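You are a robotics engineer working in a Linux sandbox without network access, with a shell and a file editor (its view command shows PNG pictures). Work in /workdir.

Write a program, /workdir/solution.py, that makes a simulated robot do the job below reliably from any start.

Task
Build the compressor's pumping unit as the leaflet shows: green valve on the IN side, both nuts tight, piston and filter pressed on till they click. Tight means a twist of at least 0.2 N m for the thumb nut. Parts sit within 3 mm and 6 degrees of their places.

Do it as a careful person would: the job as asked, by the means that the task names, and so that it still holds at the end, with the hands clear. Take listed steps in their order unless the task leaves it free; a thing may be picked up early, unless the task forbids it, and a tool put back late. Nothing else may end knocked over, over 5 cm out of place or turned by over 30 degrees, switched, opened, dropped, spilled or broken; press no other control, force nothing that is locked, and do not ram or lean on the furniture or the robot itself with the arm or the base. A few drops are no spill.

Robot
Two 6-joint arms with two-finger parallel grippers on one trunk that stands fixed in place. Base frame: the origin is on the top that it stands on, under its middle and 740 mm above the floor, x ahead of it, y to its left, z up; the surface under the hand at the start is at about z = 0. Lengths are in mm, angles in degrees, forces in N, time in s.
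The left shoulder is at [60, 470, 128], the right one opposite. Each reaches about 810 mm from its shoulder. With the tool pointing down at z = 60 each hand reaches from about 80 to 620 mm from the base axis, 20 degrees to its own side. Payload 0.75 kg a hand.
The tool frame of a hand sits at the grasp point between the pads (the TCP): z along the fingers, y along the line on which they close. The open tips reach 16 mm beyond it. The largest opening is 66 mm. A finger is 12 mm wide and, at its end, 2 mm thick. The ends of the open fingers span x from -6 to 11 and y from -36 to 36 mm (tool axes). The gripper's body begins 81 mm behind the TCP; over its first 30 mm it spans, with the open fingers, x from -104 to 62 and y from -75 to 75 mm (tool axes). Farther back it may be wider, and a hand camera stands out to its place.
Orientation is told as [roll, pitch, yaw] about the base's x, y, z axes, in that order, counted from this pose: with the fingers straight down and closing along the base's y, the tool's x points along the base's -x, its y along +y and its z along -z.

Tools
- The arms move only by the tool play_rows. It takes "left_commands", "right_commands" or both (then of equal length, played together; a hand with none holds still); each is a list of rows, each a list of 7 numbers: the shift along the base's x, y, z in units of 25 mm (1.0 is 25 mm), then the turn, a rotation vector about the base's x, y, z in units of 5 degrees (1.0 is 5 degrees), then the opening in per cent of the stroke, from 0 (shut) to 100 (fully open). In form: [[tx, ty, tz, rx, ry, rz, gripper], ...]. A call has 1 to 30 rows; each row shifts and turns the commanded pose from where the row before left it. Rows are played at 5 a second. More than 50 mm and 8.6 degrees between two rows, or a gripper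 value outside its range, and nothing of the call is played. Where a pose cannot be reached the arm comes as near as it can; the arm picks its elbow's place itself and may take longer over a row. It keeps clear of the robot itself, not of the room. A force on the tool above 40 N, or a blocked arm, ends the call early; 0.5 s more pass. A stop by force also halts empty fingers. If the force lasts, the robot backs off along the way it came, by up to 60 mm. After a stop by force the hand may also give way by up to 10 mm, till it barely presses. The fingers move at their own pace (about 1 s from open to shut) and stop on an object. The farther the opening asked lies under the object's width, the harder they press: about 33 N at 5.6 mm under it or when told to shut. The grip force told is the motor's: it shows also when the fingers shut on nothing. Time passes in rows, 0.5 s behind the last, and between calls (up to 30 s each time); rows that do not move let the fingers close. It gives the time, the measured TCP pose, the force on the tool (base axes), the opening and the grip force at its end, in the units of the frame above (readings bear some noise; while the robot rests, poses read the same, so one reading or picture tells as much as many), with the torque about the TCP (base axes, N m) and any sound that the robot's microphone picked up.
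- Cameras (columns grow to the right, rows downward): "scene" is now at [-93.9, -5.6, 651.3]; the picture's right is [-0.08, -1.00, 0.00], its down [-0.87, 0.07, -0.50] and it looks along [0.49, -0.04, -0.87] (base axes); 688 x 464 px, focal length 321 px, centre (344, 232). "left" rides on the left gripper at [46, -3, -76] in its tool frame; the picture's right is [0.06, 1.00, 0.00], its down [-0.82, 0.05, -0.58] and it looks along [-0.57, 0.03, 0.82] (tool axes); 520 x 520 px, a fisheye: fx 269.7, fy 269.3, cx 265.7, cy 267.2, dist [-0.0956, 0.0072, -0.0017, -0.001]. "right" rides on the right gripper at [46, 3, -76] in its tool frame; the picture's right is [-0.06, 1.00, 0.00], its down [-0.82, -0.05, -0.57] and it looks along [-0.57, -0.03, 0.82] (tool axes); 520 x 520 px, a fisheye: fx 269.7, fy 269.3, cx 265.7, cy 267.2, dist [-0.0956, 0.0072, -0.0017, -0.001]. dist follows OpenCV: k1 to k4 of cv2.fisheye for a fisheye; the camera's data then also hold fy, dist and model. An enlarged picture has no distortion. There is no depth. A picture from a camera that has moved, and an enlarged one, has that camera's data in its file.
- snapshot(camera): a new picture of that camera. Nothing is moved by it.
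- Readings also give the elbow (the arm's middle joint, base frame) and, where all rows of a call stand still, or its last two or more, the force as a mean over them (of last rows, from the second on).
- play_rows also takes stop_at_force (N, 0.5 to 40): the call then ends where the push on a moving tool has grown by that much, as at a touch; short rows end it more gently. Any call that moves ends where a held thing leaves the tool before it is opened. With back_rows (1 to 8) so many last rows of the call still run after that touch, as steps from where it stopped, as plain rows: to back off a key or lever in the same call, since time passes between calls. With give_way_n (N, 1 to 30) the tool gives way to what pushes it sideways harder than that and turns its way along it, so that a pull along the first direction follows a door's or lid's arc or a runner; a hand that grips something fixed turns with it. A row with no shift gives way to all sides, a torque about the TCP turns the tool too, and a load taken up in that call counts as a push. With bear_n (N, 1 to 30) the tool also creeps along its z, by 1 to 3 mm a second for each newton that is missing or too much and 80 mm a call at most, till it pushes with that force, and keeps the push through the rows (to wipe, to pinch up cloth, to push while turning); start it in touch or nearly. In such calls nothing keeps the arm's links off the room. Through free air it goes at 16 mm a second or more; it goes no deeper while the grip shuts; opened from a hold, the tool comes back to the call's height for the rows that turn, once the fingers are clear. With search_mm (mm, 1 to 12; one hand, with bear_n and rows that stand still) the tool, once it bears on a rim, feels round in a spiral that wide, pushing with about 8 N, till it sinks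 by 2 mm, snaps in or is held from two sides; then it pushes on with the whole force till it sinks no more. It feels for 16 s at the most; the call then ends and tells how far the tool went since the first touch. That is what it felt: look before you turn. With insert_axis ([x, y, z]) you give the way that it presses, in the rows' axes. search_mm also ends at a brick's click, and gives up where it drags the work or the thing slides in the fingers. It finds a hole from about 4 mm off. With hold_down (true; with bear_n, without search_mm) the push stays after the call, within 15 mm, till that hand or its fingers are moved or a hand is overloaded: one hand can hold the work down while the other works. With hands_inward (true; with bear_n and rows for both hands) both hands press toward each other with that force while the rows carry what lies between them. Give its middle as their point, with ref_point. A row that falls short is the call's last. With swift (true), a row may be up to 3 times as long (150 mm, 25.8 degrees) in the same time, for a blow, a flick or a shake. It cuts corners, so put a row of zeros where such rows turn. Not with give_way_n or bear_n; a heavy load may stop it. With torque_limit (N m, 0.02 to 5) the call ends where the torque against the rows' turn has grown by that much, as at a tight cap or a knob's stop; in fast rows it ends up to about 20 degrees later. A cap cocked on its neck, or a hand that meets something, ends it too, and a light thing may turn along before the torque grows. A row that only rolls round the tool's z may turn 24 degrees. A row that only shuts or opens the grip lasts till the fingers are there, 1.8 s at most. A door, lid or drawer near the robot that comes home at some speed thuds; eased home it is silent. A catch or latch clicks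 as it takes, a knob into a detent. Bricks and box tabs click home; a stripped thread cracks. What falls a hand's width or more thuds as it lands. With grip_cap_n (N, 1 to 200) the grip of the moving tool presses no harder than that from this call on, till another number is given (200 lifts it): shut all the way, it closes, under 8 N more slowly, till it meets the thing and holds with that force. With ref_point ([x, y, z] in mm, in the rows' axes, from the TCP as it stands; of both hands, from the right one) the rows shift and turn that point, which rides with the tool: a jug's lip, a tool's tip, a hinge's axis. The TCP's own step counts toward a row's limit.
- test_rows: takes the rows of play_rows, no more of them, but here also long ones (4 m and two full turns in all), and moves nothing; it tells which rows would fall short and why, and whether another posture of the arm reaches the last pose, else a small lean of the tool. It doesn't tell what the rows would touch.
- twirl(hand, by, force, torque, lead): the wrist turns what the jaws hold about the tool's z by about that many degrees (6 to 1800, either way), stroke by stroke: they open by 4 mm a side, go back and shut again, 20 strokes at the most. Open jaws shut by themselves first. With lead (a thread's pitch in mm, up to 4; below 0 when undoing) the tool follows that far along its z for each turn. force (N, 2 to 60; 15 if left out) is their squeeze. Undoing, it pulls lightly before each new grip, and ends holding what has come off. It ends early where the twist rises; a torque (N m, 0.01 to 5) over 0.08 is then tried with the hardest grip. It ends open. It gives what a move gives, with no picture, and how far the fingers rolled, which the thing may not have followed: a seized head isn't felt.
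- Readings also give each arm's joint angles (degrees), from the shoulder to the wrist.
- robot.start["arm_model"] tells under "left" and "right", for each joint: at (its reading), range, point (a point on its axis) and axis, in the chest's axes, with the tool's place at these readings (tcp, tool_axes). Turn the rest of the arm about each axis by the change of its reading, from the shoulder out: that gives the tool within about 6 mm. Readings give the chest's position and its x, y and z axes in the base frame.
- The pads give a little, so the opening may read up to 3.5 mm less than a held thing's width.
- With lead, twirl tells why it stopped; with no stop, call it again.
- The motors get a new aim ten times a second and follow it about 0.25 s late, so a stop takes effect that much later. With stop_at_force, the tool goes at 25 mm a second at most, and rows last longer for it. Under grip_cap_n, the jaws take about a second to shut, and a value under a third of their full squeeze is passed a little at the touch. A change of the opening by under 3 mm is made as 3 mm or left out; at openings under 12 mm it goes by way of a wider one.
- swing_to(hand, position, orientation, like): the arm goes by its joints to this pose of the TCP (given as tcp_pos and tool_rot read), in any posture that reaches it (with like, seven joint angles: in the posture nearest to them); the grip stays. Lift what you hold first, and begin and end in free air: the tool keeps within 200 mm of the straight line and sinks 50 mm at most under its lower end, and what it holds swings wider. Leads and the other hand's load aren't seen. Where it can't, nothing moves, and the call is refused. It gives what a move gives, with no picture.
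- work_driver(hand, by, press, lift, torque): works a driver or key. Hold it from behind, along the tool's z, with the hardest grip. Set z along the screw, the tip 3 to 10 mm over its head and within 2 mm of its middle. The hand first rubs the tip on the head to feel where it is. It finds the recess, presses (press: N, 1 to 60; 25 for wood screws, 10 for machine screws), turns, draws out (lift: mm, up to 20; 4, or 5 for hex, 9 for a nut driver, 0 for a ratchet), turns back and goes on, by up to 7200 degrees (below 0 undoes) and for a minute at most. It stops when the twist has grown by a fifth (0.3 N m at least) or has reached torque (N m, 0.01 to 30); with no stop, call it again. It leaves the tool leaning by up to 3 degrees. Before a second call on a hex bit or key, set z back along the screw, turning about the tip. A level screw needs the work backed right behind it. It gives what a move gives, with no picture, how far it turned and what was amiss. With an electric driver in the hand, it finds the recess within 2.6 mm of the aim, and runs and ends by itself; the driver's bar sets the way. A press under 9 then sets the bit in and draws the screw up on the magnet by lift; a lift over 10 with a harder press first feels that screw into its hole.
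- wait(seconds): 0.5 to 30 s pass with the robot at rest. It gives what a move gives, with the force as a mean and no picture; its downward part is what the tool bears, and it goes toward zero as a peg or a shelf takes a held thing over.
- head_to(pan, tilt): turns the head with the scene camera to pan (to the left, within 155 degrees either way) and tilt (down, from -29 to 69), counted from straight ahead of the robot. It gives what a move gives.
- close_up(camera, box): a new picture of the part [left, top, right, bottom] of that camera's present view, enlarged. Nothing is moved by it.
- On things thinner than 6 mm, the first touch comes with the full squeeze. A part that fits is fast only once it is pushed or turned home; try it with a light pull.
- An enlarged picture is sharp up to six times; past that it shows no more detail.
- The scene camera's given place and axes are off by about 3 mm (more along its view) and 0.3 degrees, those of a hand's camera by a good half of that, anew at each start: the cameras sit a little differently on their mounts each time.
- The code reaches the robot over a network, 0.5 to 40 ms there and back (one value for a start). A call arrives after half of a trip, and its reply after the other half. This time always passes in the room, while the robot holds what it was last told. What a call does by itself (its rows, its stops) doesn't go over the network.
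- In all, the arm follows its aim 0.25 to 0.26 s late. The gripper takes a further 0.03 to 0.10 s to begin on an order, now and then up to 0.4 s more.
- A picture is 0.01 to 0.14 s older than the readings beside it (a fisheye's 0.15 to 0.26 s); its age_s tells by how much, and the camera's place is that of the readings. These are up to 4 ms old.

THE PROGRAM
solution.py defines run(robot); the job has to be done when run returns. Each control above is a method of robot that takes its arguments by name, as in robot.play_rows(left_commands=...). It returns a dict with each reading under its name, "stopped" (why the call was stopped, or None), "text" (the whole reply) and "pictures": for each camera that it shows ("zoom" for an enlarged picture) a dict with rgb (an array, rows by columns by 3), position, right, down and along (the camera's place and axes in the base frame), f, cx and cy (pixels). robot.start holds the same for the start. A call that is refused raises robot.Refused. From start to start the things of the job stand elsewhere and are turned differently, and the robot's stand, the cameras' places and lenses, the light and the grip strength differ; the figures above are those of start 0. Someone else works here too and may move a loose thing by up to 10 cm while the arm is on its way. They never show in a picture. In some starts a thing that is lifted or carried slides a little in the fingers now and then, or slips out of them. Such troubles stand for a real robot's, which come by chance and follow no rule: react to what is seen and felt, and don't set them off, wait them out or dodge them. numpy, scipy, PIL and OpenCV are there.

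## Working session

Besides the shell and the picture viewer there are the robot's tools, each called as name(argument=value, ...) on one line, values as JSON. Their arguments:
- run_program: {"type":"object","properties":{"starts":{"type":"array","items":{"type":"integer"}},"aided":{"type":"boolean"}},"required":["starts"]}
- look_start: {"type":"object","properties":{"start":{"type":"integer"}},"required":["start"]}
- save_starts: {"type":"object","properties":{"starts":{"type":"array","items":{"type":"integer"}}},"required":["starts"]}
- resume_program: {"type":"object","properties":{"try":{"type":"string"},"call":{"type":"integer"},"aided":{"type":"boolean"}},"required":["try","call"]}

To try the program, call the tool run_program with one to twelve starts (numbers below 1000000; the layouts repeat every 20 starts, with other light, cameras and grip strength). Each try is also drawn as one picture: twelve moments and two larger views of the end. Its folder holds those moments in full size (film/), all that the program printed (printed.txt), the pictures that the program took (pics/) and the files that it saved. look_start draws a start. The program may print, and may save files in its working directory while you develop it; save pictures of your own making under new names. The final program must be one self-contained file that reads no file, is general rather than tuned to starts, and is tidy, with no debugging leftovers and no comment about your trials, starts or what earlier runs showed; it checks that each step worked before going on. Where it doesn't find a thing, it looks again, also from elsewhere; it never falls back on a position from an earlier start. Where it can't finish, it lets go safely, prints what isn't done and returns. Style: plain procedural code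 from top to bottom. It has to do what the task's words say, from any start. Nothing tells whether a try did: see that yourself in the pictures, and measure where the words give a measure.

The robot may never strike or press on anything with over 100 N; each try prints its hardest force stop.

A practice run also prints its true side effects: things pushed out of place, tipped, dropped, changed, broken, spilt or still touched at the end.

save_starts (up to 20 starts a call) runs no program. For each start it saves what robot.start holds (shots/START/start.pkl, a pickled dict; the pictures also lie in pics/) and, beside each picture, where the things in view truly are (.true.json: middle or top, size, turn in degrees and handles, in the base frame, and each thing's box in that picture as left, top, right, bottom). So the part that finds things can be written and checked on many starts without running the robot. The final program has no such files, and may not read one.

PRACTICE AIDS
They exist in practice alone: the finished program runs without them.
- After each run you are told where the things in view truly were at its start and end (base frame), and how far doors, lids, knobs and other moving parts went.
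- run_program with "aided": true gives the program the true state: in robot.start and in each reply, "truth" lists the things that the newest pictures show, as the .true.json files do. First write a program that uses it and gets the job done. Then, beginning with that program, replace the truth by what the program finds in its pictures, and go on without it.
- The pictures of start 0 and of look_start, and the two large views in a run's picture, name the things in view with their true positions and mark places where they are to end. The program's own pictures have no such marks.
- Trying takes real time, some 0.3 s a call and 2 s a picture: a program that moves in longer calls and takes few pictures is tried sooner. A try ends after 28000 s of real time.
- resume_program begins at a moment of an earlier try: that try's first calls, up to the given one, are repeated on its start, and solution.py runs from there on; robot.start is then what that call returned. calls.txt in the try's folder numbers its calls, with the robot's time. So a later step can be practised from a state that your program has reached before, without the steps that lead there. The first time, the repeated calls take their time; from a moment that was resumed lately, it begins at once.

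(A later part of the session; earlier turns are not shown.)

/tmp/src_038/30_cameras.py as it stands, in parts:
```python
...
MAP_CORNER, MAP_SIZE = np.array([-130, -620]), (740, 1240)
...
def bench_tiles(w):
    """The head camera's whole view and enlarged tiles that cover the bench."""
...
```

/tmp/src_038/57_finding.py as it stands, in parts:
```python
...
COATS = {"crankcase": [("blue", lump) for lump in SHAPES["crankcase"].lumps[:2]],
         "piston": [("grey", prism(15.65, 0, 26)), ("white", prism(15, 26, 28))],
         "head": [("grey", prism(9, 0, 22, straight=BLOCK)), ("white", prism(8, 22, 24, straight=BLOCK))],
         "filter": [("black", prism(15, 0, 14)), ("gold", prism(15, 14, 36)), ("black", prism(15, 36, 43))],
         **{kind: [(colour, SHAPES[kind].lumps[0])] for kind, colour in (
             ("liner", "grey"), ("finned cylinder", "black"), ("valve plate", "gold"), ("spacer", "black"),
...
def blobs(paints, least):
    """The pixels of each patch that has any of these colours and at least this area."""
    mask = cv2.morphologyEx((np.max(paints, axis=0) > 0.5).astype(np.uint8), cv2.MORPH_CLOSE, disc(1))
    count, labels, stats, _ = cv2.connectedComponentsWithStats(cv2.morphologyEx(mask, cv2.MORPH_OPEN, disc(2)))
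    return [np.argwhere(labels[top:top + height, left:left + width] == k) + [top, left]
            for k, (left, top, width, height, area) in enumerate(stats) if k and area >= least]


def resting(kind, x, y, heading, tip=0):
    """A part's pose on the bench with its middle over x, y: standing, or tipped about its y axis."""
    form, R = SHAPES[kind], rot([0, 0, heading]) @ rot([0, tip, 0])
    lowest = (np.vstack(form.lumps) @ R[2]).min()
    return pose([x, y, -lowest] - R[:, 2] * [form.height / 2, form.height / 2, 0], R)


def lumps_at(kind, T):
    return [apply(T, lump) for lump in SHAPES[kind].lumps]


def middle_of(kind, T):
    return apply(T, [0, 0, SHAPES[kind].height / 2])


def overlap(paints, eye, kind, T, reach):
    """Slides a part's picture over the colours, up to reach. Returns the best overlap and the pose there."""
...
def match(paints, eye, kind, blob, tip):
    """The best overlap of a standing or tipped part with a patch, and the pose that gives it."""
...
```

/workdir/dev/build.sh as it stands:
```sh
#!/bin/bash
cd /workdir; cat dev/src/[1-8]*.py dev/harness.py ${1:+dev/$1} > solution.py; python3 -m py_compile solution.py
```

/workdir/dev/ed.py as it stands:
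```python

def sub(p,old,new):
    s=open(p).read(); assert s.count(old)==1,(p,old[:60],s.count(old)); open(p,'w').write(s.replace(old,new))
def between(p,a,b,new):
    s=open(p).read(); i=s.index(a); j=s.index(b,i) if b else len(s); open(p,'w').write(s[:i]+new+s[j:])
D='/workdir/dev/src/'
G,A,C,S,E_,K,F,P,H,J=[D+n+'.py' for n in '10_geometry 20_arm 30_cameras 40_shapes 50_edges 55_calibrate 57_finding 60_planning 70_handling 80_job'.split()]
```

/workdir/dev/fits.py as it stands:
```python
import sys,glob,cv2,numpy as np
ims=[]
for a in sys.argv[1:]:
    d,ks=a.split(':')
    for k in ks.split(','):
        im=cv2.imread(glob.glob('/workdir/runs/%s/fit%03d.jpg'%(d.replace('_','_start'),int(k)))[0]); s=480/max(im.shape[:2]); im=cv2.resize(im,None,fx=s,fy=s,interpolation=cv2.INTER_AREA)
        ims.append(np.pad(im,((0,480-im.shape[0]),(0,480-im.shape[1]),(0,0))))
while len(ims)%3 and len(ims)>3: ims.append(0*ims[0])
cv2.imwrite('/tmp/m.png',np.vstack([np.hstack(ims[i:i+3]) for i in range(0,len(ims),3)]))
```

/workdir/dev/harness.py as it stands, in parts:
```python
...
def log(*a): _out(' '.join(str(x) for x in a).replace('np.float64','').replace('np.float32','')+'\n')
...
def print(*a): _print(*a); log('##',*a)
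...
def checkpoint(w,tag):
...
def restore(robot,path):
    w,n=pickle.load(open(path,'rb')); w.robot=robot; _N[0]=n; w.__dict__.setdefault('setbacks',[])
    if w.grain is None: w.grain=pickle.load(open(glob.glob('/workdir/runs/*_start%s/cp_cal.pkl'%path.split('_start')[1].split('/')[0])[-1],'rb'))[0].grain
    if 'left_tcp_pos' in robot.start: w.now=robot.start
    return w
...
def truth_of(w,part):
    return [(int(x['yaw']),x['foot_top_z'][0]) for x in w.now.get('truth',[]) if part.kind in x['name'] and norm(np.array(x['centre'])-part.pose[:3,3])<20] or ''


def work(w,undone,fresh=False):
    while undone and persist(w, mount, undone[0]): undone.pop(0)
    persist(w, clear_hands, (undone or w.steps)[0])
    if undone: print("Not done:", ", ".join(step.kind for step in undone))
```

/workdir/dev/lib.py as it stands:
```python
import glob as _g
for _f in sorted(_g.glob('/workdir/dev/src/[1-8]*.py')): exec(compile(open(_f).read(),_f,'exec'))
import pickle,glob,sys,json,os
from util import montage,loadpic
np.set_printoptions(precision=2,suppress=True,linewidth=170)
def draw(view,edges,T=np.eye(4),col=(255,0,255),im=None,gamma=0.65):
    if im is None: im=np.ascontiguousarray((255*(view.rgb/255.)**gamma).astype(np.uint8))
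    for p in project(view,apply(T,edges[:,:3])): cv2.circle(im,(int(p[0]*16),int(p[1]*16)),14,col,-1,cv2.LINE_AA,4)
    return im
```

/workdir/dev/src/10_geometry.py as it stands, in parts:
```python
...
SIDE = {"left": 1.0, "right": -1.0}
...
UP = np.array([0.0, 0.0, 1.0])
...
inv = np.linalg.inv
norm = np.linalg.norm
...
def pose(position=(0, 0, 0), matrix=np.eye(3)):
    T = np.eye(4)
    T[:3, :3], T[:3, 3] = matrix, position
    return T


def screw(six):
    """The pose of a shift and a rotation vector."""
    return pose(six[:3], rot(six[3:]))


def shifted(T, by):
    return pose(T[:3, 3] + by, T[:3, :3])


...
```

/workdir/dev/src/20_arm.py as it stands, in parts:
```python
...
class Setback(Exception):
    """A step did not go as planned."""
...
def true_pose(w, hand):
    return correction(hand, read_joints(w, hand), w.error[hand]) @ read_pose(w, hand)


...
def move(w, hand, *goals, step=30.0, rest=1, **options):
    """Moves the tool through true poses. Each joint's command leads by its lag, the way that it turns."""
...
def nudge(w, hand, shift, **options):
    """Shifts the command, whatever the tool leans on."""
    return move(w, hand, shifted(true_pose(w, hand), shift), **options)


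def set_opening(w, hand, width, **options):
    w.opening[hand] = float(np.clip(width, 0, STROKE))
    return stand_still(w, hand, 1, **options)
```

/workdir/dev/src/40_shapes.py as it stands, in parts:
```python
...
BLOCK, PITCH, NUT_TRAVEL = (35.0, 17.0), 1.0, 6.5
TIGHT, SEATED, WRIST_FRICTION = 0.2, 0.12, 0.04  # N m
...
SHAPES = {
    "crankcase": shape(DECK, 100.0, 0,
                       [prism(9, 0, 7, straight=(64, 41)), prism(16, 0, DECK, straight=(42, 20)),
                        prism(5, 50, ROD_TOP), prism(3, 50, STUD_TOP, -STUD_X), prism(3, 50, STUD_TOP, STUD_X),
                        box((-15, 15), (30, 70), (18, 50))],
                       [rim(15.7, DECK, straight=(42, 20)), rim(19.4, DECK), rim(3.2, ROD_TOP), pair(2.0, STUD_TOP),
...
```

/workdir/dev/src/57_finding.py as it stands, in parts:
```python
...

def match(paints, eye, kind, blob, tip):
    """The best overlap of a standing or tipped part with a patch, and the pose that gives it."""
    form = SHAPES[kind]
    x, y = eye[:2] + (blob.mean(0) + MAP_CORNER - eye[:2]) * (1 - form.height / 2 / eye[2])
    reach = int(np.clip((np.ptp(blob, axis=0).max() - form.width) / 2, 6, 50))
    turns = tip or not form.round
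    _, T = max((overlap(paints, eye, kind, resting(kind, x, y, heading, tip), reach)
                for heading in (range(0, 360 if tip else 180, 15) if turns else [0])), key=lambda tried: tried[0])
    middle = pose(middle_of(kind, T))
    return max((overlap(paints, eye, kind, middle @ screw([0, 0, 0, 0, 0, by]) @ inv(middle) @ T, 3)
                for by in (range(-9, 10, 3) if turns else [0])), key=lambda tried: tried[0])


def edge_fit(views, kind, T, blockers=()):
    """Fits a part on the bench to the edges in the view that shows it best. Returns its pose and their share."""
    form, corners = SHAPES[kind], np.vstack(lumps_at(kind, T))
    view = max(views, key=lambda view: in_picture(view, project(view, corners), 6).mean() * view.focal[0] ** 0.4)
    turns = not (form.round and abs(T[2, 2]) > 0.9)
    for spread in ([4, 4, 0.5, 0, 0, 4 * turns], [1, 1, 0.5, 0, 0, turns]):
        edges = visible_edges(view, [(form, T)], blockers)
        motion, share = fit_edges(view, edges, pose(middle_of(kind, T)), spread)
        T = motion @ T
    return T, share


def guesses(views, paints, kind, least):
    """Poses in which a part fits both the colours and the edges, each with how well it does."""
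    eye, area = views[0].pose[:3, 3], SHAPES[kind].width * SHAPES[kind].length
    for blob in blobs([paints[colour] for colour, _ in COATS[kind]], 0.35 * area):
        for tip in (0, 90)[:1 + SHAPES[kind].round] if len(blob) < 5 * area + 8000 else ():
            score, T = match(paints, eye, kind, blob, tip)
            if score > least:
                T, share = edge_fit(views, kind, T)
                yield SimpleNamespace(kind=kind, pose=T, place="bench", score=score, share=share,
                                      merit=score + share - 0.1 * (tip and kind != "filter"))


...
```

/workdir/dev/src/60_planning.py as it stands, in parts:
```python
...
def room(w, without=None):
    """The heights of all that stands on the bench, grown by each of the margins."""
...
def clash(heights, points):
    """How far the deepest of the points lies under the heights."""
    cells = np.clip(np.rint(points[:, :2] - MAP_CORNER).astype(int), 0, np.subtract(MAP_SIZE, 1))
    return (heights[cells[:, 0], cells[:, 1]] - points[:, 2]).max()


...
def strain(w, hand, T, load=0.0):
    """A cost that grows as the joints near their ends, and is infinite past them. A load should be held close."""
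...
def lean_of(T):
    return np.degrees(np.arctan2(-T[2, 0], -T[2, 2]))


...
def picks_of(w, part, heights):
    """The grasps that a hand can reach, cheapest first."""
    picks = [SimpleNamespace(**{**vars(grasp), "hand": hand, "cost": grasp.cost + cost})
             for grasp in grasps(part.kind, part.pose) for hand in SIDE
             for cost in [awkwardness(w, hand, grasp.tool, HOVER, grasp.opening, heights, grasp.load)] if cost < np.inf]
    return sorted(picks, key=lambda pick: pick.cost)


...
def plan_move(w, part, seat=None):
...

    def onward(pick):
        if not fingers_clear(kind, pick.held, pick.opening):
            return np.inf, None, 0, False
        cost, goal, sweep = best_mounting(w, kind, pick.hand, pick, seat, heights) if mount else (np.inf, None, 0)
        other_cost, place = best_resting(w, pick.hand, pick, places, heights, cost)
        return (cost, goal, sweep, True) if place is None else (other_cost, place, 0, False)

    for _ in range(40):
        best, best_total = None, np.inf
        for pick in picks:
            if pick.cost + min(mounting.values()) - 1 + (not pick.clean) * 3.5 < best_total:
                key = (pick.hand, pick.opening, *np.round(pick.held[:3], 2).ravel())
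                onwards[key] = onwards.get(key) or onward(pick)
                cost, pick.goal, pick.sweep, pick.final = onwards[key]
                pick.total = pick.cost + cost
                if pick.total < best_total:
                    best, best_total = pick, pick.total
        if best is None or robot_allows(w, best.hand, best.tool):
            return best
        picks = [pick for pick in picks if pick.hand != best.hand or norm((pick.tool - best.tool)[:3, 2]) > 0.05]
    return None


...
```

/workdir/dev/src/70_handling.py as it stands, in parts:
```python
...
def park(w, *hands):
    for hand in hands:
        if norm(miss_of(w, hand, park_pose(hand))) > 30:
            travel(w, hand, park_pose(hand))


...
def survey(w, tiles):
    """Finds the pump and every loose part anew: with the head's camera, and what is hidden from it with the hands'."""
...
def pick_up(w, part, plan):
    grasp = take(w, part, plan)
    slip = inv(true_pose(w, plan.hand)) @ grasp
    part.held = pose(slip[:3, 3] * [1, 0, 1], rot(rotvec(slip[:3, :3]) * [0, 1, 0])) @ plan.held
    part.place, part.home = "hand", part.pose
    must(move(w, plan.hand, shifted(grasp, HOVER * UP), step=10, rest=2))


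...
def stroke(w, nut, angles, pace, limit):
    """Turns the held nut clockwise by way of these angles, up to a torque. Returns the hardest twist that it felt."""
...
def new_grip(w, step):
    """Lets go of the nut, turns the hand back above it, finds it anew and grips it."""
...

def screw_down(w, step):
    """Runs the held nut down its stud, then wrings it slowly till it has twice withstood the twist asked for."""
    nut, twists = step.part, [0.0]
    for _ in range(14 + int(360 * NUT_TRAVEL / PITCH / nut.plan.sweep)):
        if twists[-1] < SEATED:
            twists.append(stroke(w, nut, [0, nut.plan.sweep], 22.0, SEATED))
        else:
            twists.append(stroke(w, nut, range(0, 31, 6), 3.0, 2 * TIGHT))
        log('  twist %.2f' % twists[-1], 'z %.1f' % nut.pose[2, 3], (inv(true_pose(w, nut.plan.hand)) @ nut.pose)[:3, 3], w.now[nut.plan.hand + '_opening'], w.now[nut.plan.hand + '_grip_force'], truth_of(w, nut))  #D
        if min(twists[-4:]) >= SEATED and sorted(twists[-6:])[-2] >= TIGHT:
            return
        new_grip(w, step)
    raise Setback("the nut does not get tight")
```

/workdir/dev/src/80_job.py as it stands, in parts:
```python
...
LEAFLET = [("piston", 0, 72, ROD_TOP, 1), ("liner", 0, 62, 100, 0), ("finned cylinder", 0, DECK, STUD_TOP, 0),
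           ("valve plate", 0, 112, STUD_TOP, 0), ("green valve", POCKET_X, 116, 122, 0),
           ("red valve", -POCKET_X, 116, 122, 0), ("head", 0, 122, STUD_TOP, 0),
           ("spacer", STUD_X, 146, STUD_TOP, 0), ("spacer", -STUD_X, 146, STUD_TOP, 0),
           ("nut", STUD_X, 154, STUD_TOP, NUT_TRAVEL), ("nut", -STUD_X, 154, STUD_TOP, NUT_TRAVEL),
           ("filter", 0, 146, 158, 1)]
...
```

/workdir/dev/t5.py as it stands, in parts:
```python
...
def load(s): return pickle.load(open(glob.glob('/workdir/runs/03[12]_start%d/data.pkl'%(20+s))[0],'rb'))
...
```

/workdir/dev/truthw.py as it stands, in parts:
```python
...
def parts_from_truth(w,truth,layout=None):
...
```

```bash
cd /workdir; python3 - <<'EOF'
exec(open('/workdir/dev/ed.py').read())
sub(P,'''        picks = [pick for pick in picks if pick.hand != best.hand or norm((pick.tool - best.tool)[:3, 2]) > 0.05]
''','''        for pick in picks:
            apart = norm((pick.tool - best.tool)[:3, :3]) + (pick.hand != best.hand)
            pick.cost += np.inf if apart < 0.05 else 1.5 * (apart < 0.4)
''')
sub(P,"    for _ in range(40):\n        best, best_total","    for _ in range(80):\n        best, best_total")
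between(H,'def screw_down',None,'''def screw_down(w, step):
    """Runs the held nut down its stud, then wrings it slowly: the weaker the fingers' hold, the more often."""
    nut, twists = step.part, []
    for _ in range(18 + int(360 * NUT_TRAVEL / PITCH / nut.plan.sweep)):
        if twists:
            twist = stroke(w, nut, range(0, 37, 6), 0.5, 2 * TIGHT)
        else:
            twist = stroke(w, nut, [0, nut.plan.sweep], 22.0, SEATED)
        twists = twists + [twist] if twist >= SEATED else []
        log('  twist %.2f' % twist, 'z %.1f' % nut.pose[2, 3], (inv(true_pose(w, nut.plan.hand)) @ nut.pose)[:3, 3], w.now[nut.plan.hand + '_opening'], w.now[nut.plan.hand + '_grip_force'], truth_of(w, nut))  #D
        if len(twists) > 3 and max(twists) >= TIGHT and np.median(twists[1:]) + 0.02 * len(twists) >= 1.6 * TIGHT:
            return
        new_grip(w, step)
    raise Setback("the nut does not get tight")
''')
EOF
cd dev; cat > mc.py <<'EOF'
# which moved parts have no pick at all?
from lib import *
exec(open('truthw.py').read())
L=pickle.load(open('layouts.pkl','rb')); rng=np.random.default_rng(int(sys.argv[1])); bad=0; N=int(sys.argv[2])
for n in range(N):
    s=int(rng.integers(20)); w=SimpleNamespace(setbacks=[],error={h:np.zeros(18) for h in SIDE}); parts_from_truth(w,L[s],s)
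    order=[k for k,*_ in LEAFLET]; i=int(rng.choice([0,0,1,2,2,3,3,4,5,6,7,9,11])); k=order[i]
    part=[p for p in w.parts if p.kind==k][0]
    w.parts=[p for p in w.parts if p is part or p.kind not in order[:i] or p.kind==k]
    heights=room(w,part); p0=part.pose.copy()
    for _ in range(50):
        a=rng.uniform(0,2*np.pi); T=shifted(p0,rng.uniform(60,100)*np.array([np.cos(a),np.sin(a),0]))
        P=np.vstack(lumps_at(k,T)); 
        if clash(heights[8.0],np.vstack([P,T[:3,3]])*[1,1,0]+[0,0,1])<=0 and P[:,0].min()>-100: break
    else: continue
    part.pose=T; picks=picks_of(w,part,heights)
    if not picks or picks[0].cost>12: bad+=1; print(s,k,p0[:2,3].astype(int),'->',T[:2,3].astype(int),'easel %d'%w.easel[0][:,0].min(),'cost %.0f'%picks[0].cost if picks else 'NONE',flush=True)
print(bad,'of',N)
EOF
(timeout 550 python3 mc.py 1 250 > /tmp/a.txt 2>&1 & timeout 550 python3 mc.py 2 250 > /tmp/b.txt 2>&1; wait); cat /tmp/a.txt /tmp/b.txt
```

```text
11 finned cylinder [464  52] -> [475  -7] easel 561 cost 19
19 finned cylinder [-16 222] -> [-54 305] easel 364 NONE
2 of 250
16 filter [   6 -159] -> [ -57 -132] easel 389 NONE
4 spacer [ 22 123] -> [-52 115] easel 329 NONE
16 valve plate [ 47 313] -> [-16 253] easel 389 NONE
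11 finned cylinder [464  52] -> [462  -8] easel 561 cost 16
16 valve plate [ 47 313] -> [-27 250] easel 389 NONE
15 valve plate [ 66 139] -> [  3 157] easel 417 NONE
12 finned cylinder [ 34 152] -> [47 87] easel 398 cost 14
7 of 250
```

```bash
cd /workdir; grep "checkpoint cal" runs/052_start63/log.txt; cat > dev/expF.py <<'EOF'
def run(robot):
    w=restore(robot,'/workdir/runs/052_start63/cp_cal.pkl')
    for kind,lean in (('piston',60),('liner',50),('green valve',55),('red valve',-55),('spacer',75)):
      try:
        part=[p for p in w.parts if p.kind==kind][0]; H=room(w,part)
        want=-20*np.sign(lean)*(abs(lean)>55)
        plan=min((p for p in picks_of(w,part,H) if p.clean and abs(lean_of(p.tool)-want)<1),key=lambda p:p.cost+strain(w,p.hand,p.tool@screw([0,0,0,0,-lean,0])))
        pick_up(w,part,plan); h=plan.hand
        T=shifted(plan.tool@screw([0,0,0,0,-lean,0]),30*UP); log(kind,lean_of(T))
        move(w,h,shifted(T,30*UP),T,rest=2); set_opening(w,h,66); nudge(w,h,80*UP); part.place='bench'
      except Setback as e: log(e)
    park(w,*SIDE); survey(w,bench_tiles(w)); checkpoint(w,'toppled')
    work(w,w.steps[:9])
EOF
dev/build.sh expF.py
```

```text
== checkpoint cal call 34 t 59.9
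```

resume_program(try="052_start63", call=34)

```text
start 63: the program crashed; ended at 100 s after 22 calls; force stops 0; side effects: none; picture: runs/057_start63/film.png
truly, at the start (base frame, mm): cylinder liner middle [251.0, 226.0, 25.0], turned -49.0 degrees; finned cylinder middle [359.0, 438.0, 23.0], turned -170.0 degrees; valve plate middle [219.0, 361.0, 5.0], turned 59.0 degrees; inlet valve middle [132.0, -100.0, 10.0], turned 164.0 degrees; outlet valve middle [269.0, -163.0, 10.0], turned -118.0 degrees; cylinder head middle [91.0, -210.0, 18.0], turned 157.0 degrees; black spacer middle [325.0, -279.0, 4.0], turned 142.0 degrees; black spacer middle [348.0, -73.0, 4.0], turned 167.0 degrees; piston middle [325.0, 269.0, 14.0], turned 48.0 degrees; thumb nut middle [232.0, -66.0, 7.0], turned 81.0 degrees; thumb nut middle [410.0, -1.0, 7.0], turned 142.0 degrees; intake filter middle [183.0, -180.0, 15.0], turned 172.0 degrees; pump crankcase middle [280.0, 80.0, 81.0], turned -90.0 degrees; leaflet middle [576.0, 172.0, 133.0], turned -92.0 degrees
truly, at the end (base frame, mm): cylinder liner middle [252.0, 231.0, 19.0], turned -14.0 degrees; finned cylinder middle [359.0, 438.0, 23.0], turned -170.0 degrees; valve plate middle [219.0, 361.0, 5.0], turned 59.0 degrees; inlet valve middle [132.0, -100.0, 10.0], turned 164.0 degrees; outlet valve middle [269.0, -163.0, 10.0], turned -118.0 degrees; cylinder head middle [91.0, -210.0, 18.0], turned 157.0 degrees; black spacer middle [325.0, -279.0, 4.0], turned 142.0 degrees; black spacer middle [348.0, -73.0, 4.0], turned 167.0 degrees; piston middle [323.0, 271.0, 16.0], turned 89.0 degrees; thumb nut middle [232.0, -66.0, 7.0], turned 81.0 degrees; thumb nut middle [410.0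, -1.0, 7.0], turned 142.0 degrees; intake filter middle [183.0, -180.0, 15.0], turned 172.0 degrees; pump crankcase middle [280.0, 80.0, 81.0], turned -90.0 degrees; leaflet middle [576.0, 172.0, 133.0], turned -92.0 degrees
Traceback (most recent call last):
  File "solution.py", line 1872, in run
    plan=min((p for p in picks_of(w,part,H) if p.clean and abs(lean_of(p.tool)-want)<1),key=lambda p:p.cost+strain(w,p.hand,p.tool@screw([0,0,0,0,-lean,0])))
ValueError: min() iterable argument is empty
```

```bash
cd /workdir; sed -i "s/if p.clean and abs(lean_of(p.tool)-want)<1),key=lambda p:p.cost+/if p.clean),key=lambda p:p.cost+abs(lean_of(p.tool)-want)\/5+/; s/('green valve',55),('red valve',-55)/('green valve',70),('red valve',-55)/" dev/expF.py; dev/build.sh expF.py
```

```text
(no output)
```

resume_program(try="052_start63", call=34)

```text
start 63: the program ran to its end; ended at 858 s after 527 calls; force stops 0; side effects: none; picture: runs/058_start63/film.png
truly, at the start (base frame, mm): cylinder liner middle [251.0, 226.0, 25.0], turned -49.0 degrees; finned cylinder middle [359.0, 438.0, 23.0], turned -170.0 degrees; valve plate middle [219.0, 361.0, 5.0], turned 59.0 degrees; inlet valve middle [132.0, -100.0, 10.0], turned 164.0 degrees; outlet valve middle [269.0, -163.0, 10.0], turned -118.0 degrees; cylinder head middle [91.0, -210.0, 18.0], turned 157.0 degrees; black spacer middle [325.0, -279.0, 4.0], turned 142.0 degrees; black spacer middle [348.0, -73.0, 4.0], turned 167.0 degrees; piston middle [325.0, 269.0, 14.0], turned 48.0 degrees; thumb nut middle [232.0, -66.0, 7.0], turned 81.0 degrees; thumb nut middle [410.0, -1.0, 7.0], turned 142.0 degrees; intake filter middle [183.0, -180.0, 15.0], turned 172.0 degrees; pump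 crankcase middle [280.0, 80.0, 81.0], turned -90.0 degrees; leaflet middle [576.0, 172.0, 133.0], turned -92.0 degrees
truly, at the end (base frame, mm): finned cylinder middle [270.0, 81.0, 89.0], turned 89.0 degrees; valve plate middle [269.0, 80.0, 117.0], turned 90.0 degrees; cylinder head middle [270.0, 79.0, 140.0], turned 90.0 degrees; black spacer middle [270.0, 47.0, 150.0], turned -172.0 degrees; black spacer middle [271.0, 114.0, 150.0], turned -8.0 degrees; thumb nut middle [232.0, -66.0, 7.0], turned 81.0 degrees; thumb nut middle [410.0, -1.0, 7.0], turned 142.0 degrees; intake filter middle [183.0, -180.0, 15.0], turned 172.0 degrees; pressure gauge middle [240.0, 723.0, 43.0], turned -90.0 degrees; regulator bonnet middle [355.0, 720.0, 32.0], turned -90.0 degrees; wooden stand middle [240.0, 775.0, 11.0], turned -90.0 degrees; blue coupler middle [240.0, 827.0, 34.0], turned -90.0 degrees
Trouble with the piston: the piston is not where it was
Trouble with the piston: the piston is not where it was
```

```bash
cd /workdir; grep -v -E "settle|sink|gripped|fit crank" runs/058*/log.txt | cut -c1-250 | sed 's/  */ /g' | sed -n 6,62p
```

```text
green valve 80.0
[3] locate red valve [0. 0. 0.] 0.0
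the red valve is not where it was
[4] locate spacer [0.3 0. 0.4] 0.95
spacer 55.00000000000001
 look for ['piston'] [376.6 102.7]
 look for ['piston'] [376.6 172.7]
 look for ['piston'] [376.6 32.7]
 look for ['piston'] [265 90]
survey cra[269 79] nut[231 -66] nut[410 -2] fin[360 438] spa[348 -77] val[219 361] spa[ 324 -279] fil[ 160 -177]L gre[ 167 -100] red[ 185 -122] hea[ 90 -210] lin[243 206]L pis[325 264] missing []
== checkpoint toppled call 115 t 191.8
piston left leans -0/0 cost 0.0/0.0 True t 191.8 call 116
[5] locate piston [ 0.8 5.3 -0.4] 0.3
## Trouble with the piston: the piston is not where it was
 look for ['piston'] [376.6 102.7]
 look for ['piston'] [376.6 172.7]
 look for ['piston'] [376.6 32.7]
 look for ['piston'] [265 90]
survey cra[269 79] nut[231 -66] nut[410 -2] fin[360 438] spa[348 -77] val[219 361] spa[ 324 -279] gre[ 167 -100] fil[ 160 -177]L lin[243 206]L hea[ 90 -210] red[ 185 -122] pis[322 251]L missing []
piston left leans -30/60 cost 0.8/5.5 [350. 252. 0.] t 233.3 call 152
[6] locate piston [-0.8 4.4 0.2] 0.17
## Trouble with the piston: the piston is not where it was
 look for ['piston'] [376.5 102.7]
 look for ['piston'] [376.5 172.7]
 look for ['piston'] [376.5 32.7]
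 look for ['piston'] [265 90]
 look for ['piston'] [400 90]
 look for ['piston'] [130 90]
 look for ['piston'] [265 -90]
 look for ['piston'] [265 270]
 look for ['piston'] [400 -90]
 look for ['piston'] [130 -90]
 look for ['piston'] [400 270]
survey cra[269 79] nut[231 -66] nut[410 -2] fin[360 438] spa[348 -77] val[219 361] spa[ 324 -279] fil[ 160 -177]L gre[ 167 -100] lin[243 206]L red[ 185 -122] hea[ 90 -210] pis[337 269]L missing []
piston left leans -30/60 cost 0.8/5.5 [386. 288. 0.] t 347.7 call 235
[7] locate piston [ 0.1 -0.9 0.2] 0.83
[8] fit piston [-0.2 -1.3 -0.4] [-0.5 0.2 0. ] [0.94] 222
piston left leans -0/0 cost 0.0/0.0 True t 392.7 call 258
[9] locate piston [-0.1 -0.7 1.3] 0.91
[11] fit piston [-0.1 0.1 -0.4] [-0.1 -0.1 0. ] [0.94] 272
 foot at [ 0.6 -0.2 0.4]
 >> 295 play_rows snap
[13] seated 0.0 [0.2 0.2 0.9] 0.8 344
== checkpoint 0 call 298 t 447.9
liner left leans 61/-29 cost 3.7/6.3 True t 447.9 call 299
[14] locate liner [1.7 0.1 1.6] 0.93
[16] fit liner [0.2 0.2 0.6] [-0.2 0.1 0. ] [0.95] 291
 foot at [-0.7 0.7 0.3]
[17] seated 0.0 [-0.8 -0.2 1.2] 0.92 291
== checkpoint 1 call 325 t 493.1
finned cylinder left leans -0/-0 cost 0.0/0.0 True t 493.1 call 326
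[18] locate finned cylinder [-0.4 0.2 0.6] 0.88
[20] fit finned cylinder [-0.3 0.5 -4.5] [ 1.7 0.3 -0.2] [0.92] 346
 foot at [-0.1 0.9 0.5]
[21] seated 0.0 [0.3 0.9 0. ] 0.96 201
== checkpoint 2 call 357 t 539.4
valve plate left leans -0/-0 cost 0.1/0.5 True t 539.4 call 358
```

```bash
cd /workdir; grep -E "locate (green|red|spacer)" runs/058*/log.txt | cut -c1-80; python3 dev/fits.py 058_63:$(grep -E "locate (green|red)" runs/058*/log.txt | sed 's/^\[\([0-9]*\)\].*/\1/' | tr '\n' ',')5,6
```

```text
[2]  locate green valve [-0.6 -0.3  0.4] 0.96
[3]  locate red valve [0. 0. 0.] 0.0
[4]  locate spacer [0.3 0.  0.4] 0.95
[26]  locate green valve [-0.8  0.   0.3] 0.98
[28]  locate green valve [-0.5  0.1  0.4] 0.98
[32]  locate red valve [-0.3  0.7  0.4] 0.98
[40]  locate spacer [0.4 0.5 0.7] 0.95
[44]  locate spacer [-0.1 -0.5  0.6] 0.9
```

View /tmp/m.png

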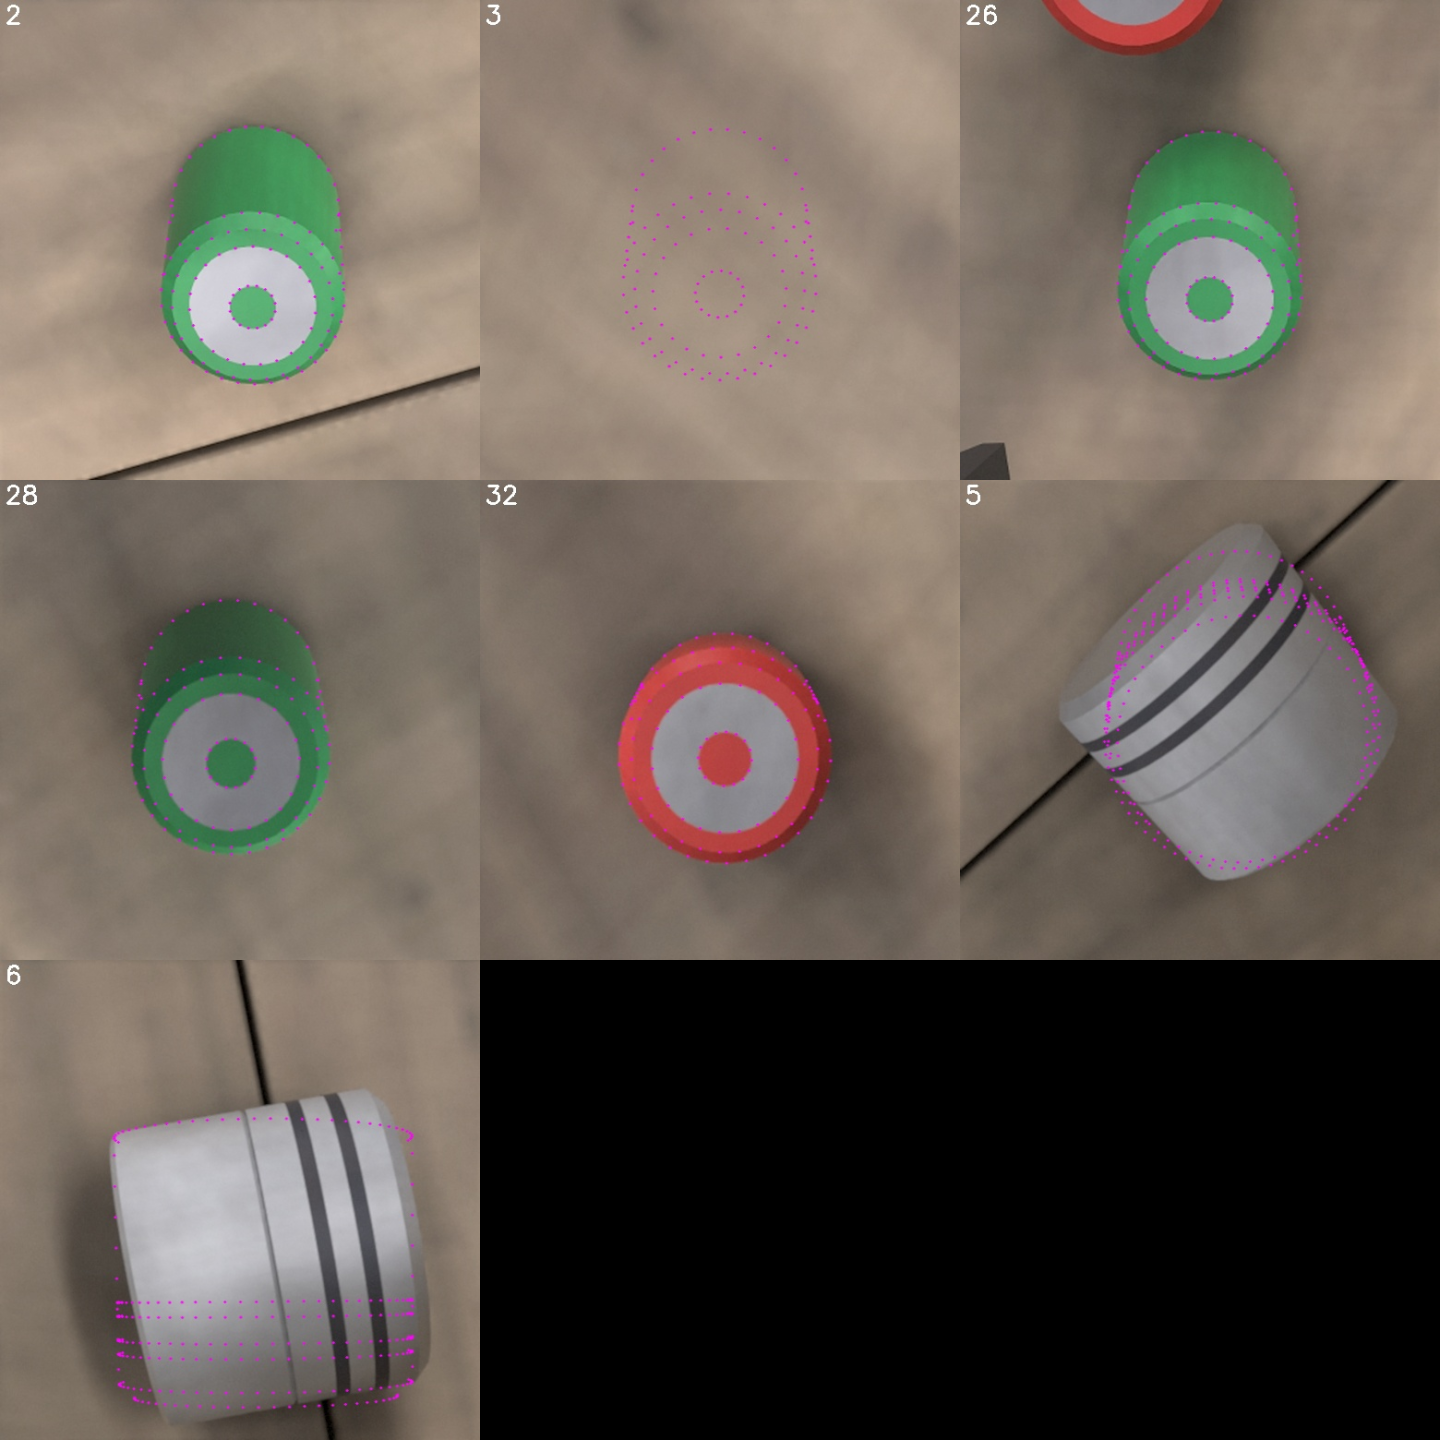

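```bash
cd /workdir; python3 - <<'EOF'
exec(open('/workdir/dev/ed.py').read())
between(F,'def match','def edge_fit','''def match(paints, eye, kind, blob, tip, headings):
    """The best overlap of a standing or tipped part with a patch, and the pose that gives it."""
    form = SHAPES[kind]
    x, y = eye[:2] + (blob.mean(0) + MAP_CORNER - eye[:2]) * (1 - form.height / 2 / eye[2])
    reach = int(np.clip((np.ptp(blob, axis=0).max() - form.width) / 2, 6, 50))
    _, T = max((overlap(paints, eye, kind, resting(kind, x, y, heading, tip), reach) for heading in headings),
               key=lambda tried: tried[0])
    middle = pose(middle_of(kind, T))
    return max((overlap(paints, eye, kind, middle @ screw([0, 0, 0, 0, 0, by]) @ inv(middle) @ T, 3)
                for by in (range(-9, 10, 3) if len(headings) > 1 else [0])), key=lambda tried: tried[0])


''')
sub(F,'''    for blob in blobs([paints[colour] for colour, _ in COATS[kind]], 0.35 * area):
        for tip in (0, 90)[:1 + SHAPES[kind].round] if len(blob) < 5 * area + 8000 else ():
            score, T = match(paints, eye, kind, blob, tip)
''','''    lying = [(90, range(first, first + 90, 15)) for first in range(0, 360, 90)]
    ways = [(0, [0]), *lying] if SHAPES[kind].round else [(0, range(0, 180, 15))]
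    for blob in blobs([paints[colour] for colour, _ in COATS[kind]], 0.35 * area):
        for tip, headings in ways if len(blob) < 5 * area + 8000 else ():
            score, T = match(paints, eye, kind, blob, tip, headings)
''')
EOF
cd dev; ls t*.py | tr '\n' ' '; cat t5.py | head -20; grep -l "take_stock\|identify" t*.py; ls ../runs/058_start63/pics | sed -n 1,60p | tr '\n' ' ' | cut -c1-900
```

```text
t1.py t10.py t2.py t3.py t4.py t5.py t50.py t56.py t6.py t7.py t78.py t8.py t9.py tblock.py tex.py tp2.py tplan.py truthw.py from lib import *
def load(s): return pickle.load(open(glob.glob('/workdir/runs/03[12]_start%d/data.pkl'%(20+s))[0],'rb'))
if __name__=='__main__':
    ims=[]
    for s in map(int,sys.argv[1:]):
        d=load(s); f=flatten(d['tiles']); ims.append(f.rgb[::-1,::-1])
    cv2.imwrite('/tmp/m.png',np.vstack(ims)[...,::-1])
t9.py
047_left.json 047_left.png 048_zoom.json 048_zoom.png 061_left.json 061_left.png 062_zoom.json 062_zoom.png 079_right.json 079_right.png 080_zoom.json 080_zoom.png 093_right.json 093_right.png 094_zoom.json 094_zoom.png 098_right.json 098_right.png 099_zoom.json 099_zoom.png 112_scene.json 112_scene.png 113_zoom.json 113_zoom.png 114_zoom.json 114_zoom.png 115_zoom.json 115_zoom.png 116_zoom.json 116_zoom.png 117_zoom.json 117_zoom.png 118_zoom.json 118_zoom.png 123_left.json 123_left.png 124_zoom.json 124_zoom.png 128_left.json 128_left.png 129_zoom.json 129_zoom.png 134_left.json 134_left.png 135_zoom.json 135_zoom.png 139_left.json 139_left.png 140_zoom.json 140_zoom.png 145_left.json 145_left.png 146_zoom.json 146_zoom.png 152_scene.json 152_scene.png 153_zoom.json 153_zoom.png 154_zoom.json 154_zoom.png 
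```

```bash
cd /workdir; ls dev dev/src; wc -l dev/src/*; cat dev/build.sh dev/final.sh
```

```text
dev:
all9.sh
an11.py
an9.py
an9b.py
an9c.py
an9d.py
an9e.py
base0.py
brief.sh
build.sh
bundle.py
drift.py
ed.py
exp1.py
exp10.py
exp11.py
exp12.py
exp13.py
exp14.py
exp15.py
exp16.py
exp17.py
exp18.py
exp19.py
exp2.py
exp20.py
exp3.py
exp4.py
exp5.py
exp6.py
exp7.py
exp8.py
exp9.py
expF.py
final.sh
fitkin.py
fitkin2.py
fits.py
gen.py
harness.py
layouts.pkl
lib.py
mc.py
meas.py
pall.sh
sol_exp3.py
src
steps.py
t1.py
t10.py
t2.py
t3.py
t4.py
t5.py
t50.py
t56.py
t6.py
t7.py
t78.py
t8.py
t9.py
tblock.py
tex.py
tp2.py
tplan.py
truthw.py
util.py

dev/src:
10_geometry.py
20_arm.py
30_cameras.py
40_shapes.py
50_edges.py
55_calibrate.py
57_finding.py
60_planning.py
70_handling.py
80_job.py
   95 dev/src/10_geometry.py
  127 dev/src/20_arm.py
  229 dev/src/30_cameras.py
  124 dev/src/40_shapes.py
  104 dev/src/50_edges.py
   56 dev/src/55_calibrate.py
  183 dev/src/57_finding.py
  338 dev/src/60_planning.py
  445 dev/src/70_handling.py
  117 dev/src/80_job.py
 1818 total
#!/bin/bash
cd /workdir; cat dev/src/[1-8]*.py dev/harness.py ${1:+dev/$1} > solution.py; python3 -m py_compile solution.py
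#!/bin/bash
# final build: no dev lines, no harness
cd /workdir; cat dev/src/[1-8]*.py | grep -v '#D$' | python3 -c "import sys;print(sys.stdin.read().rstrip())" > solution.py; python3 -m py_compile solution.py; python3 -m pyflakes solution.py 2>/dev/null; wc -l solution.py; grep -n -E "log\(|keep\(|checkpoint|trail\b" solution.py
```

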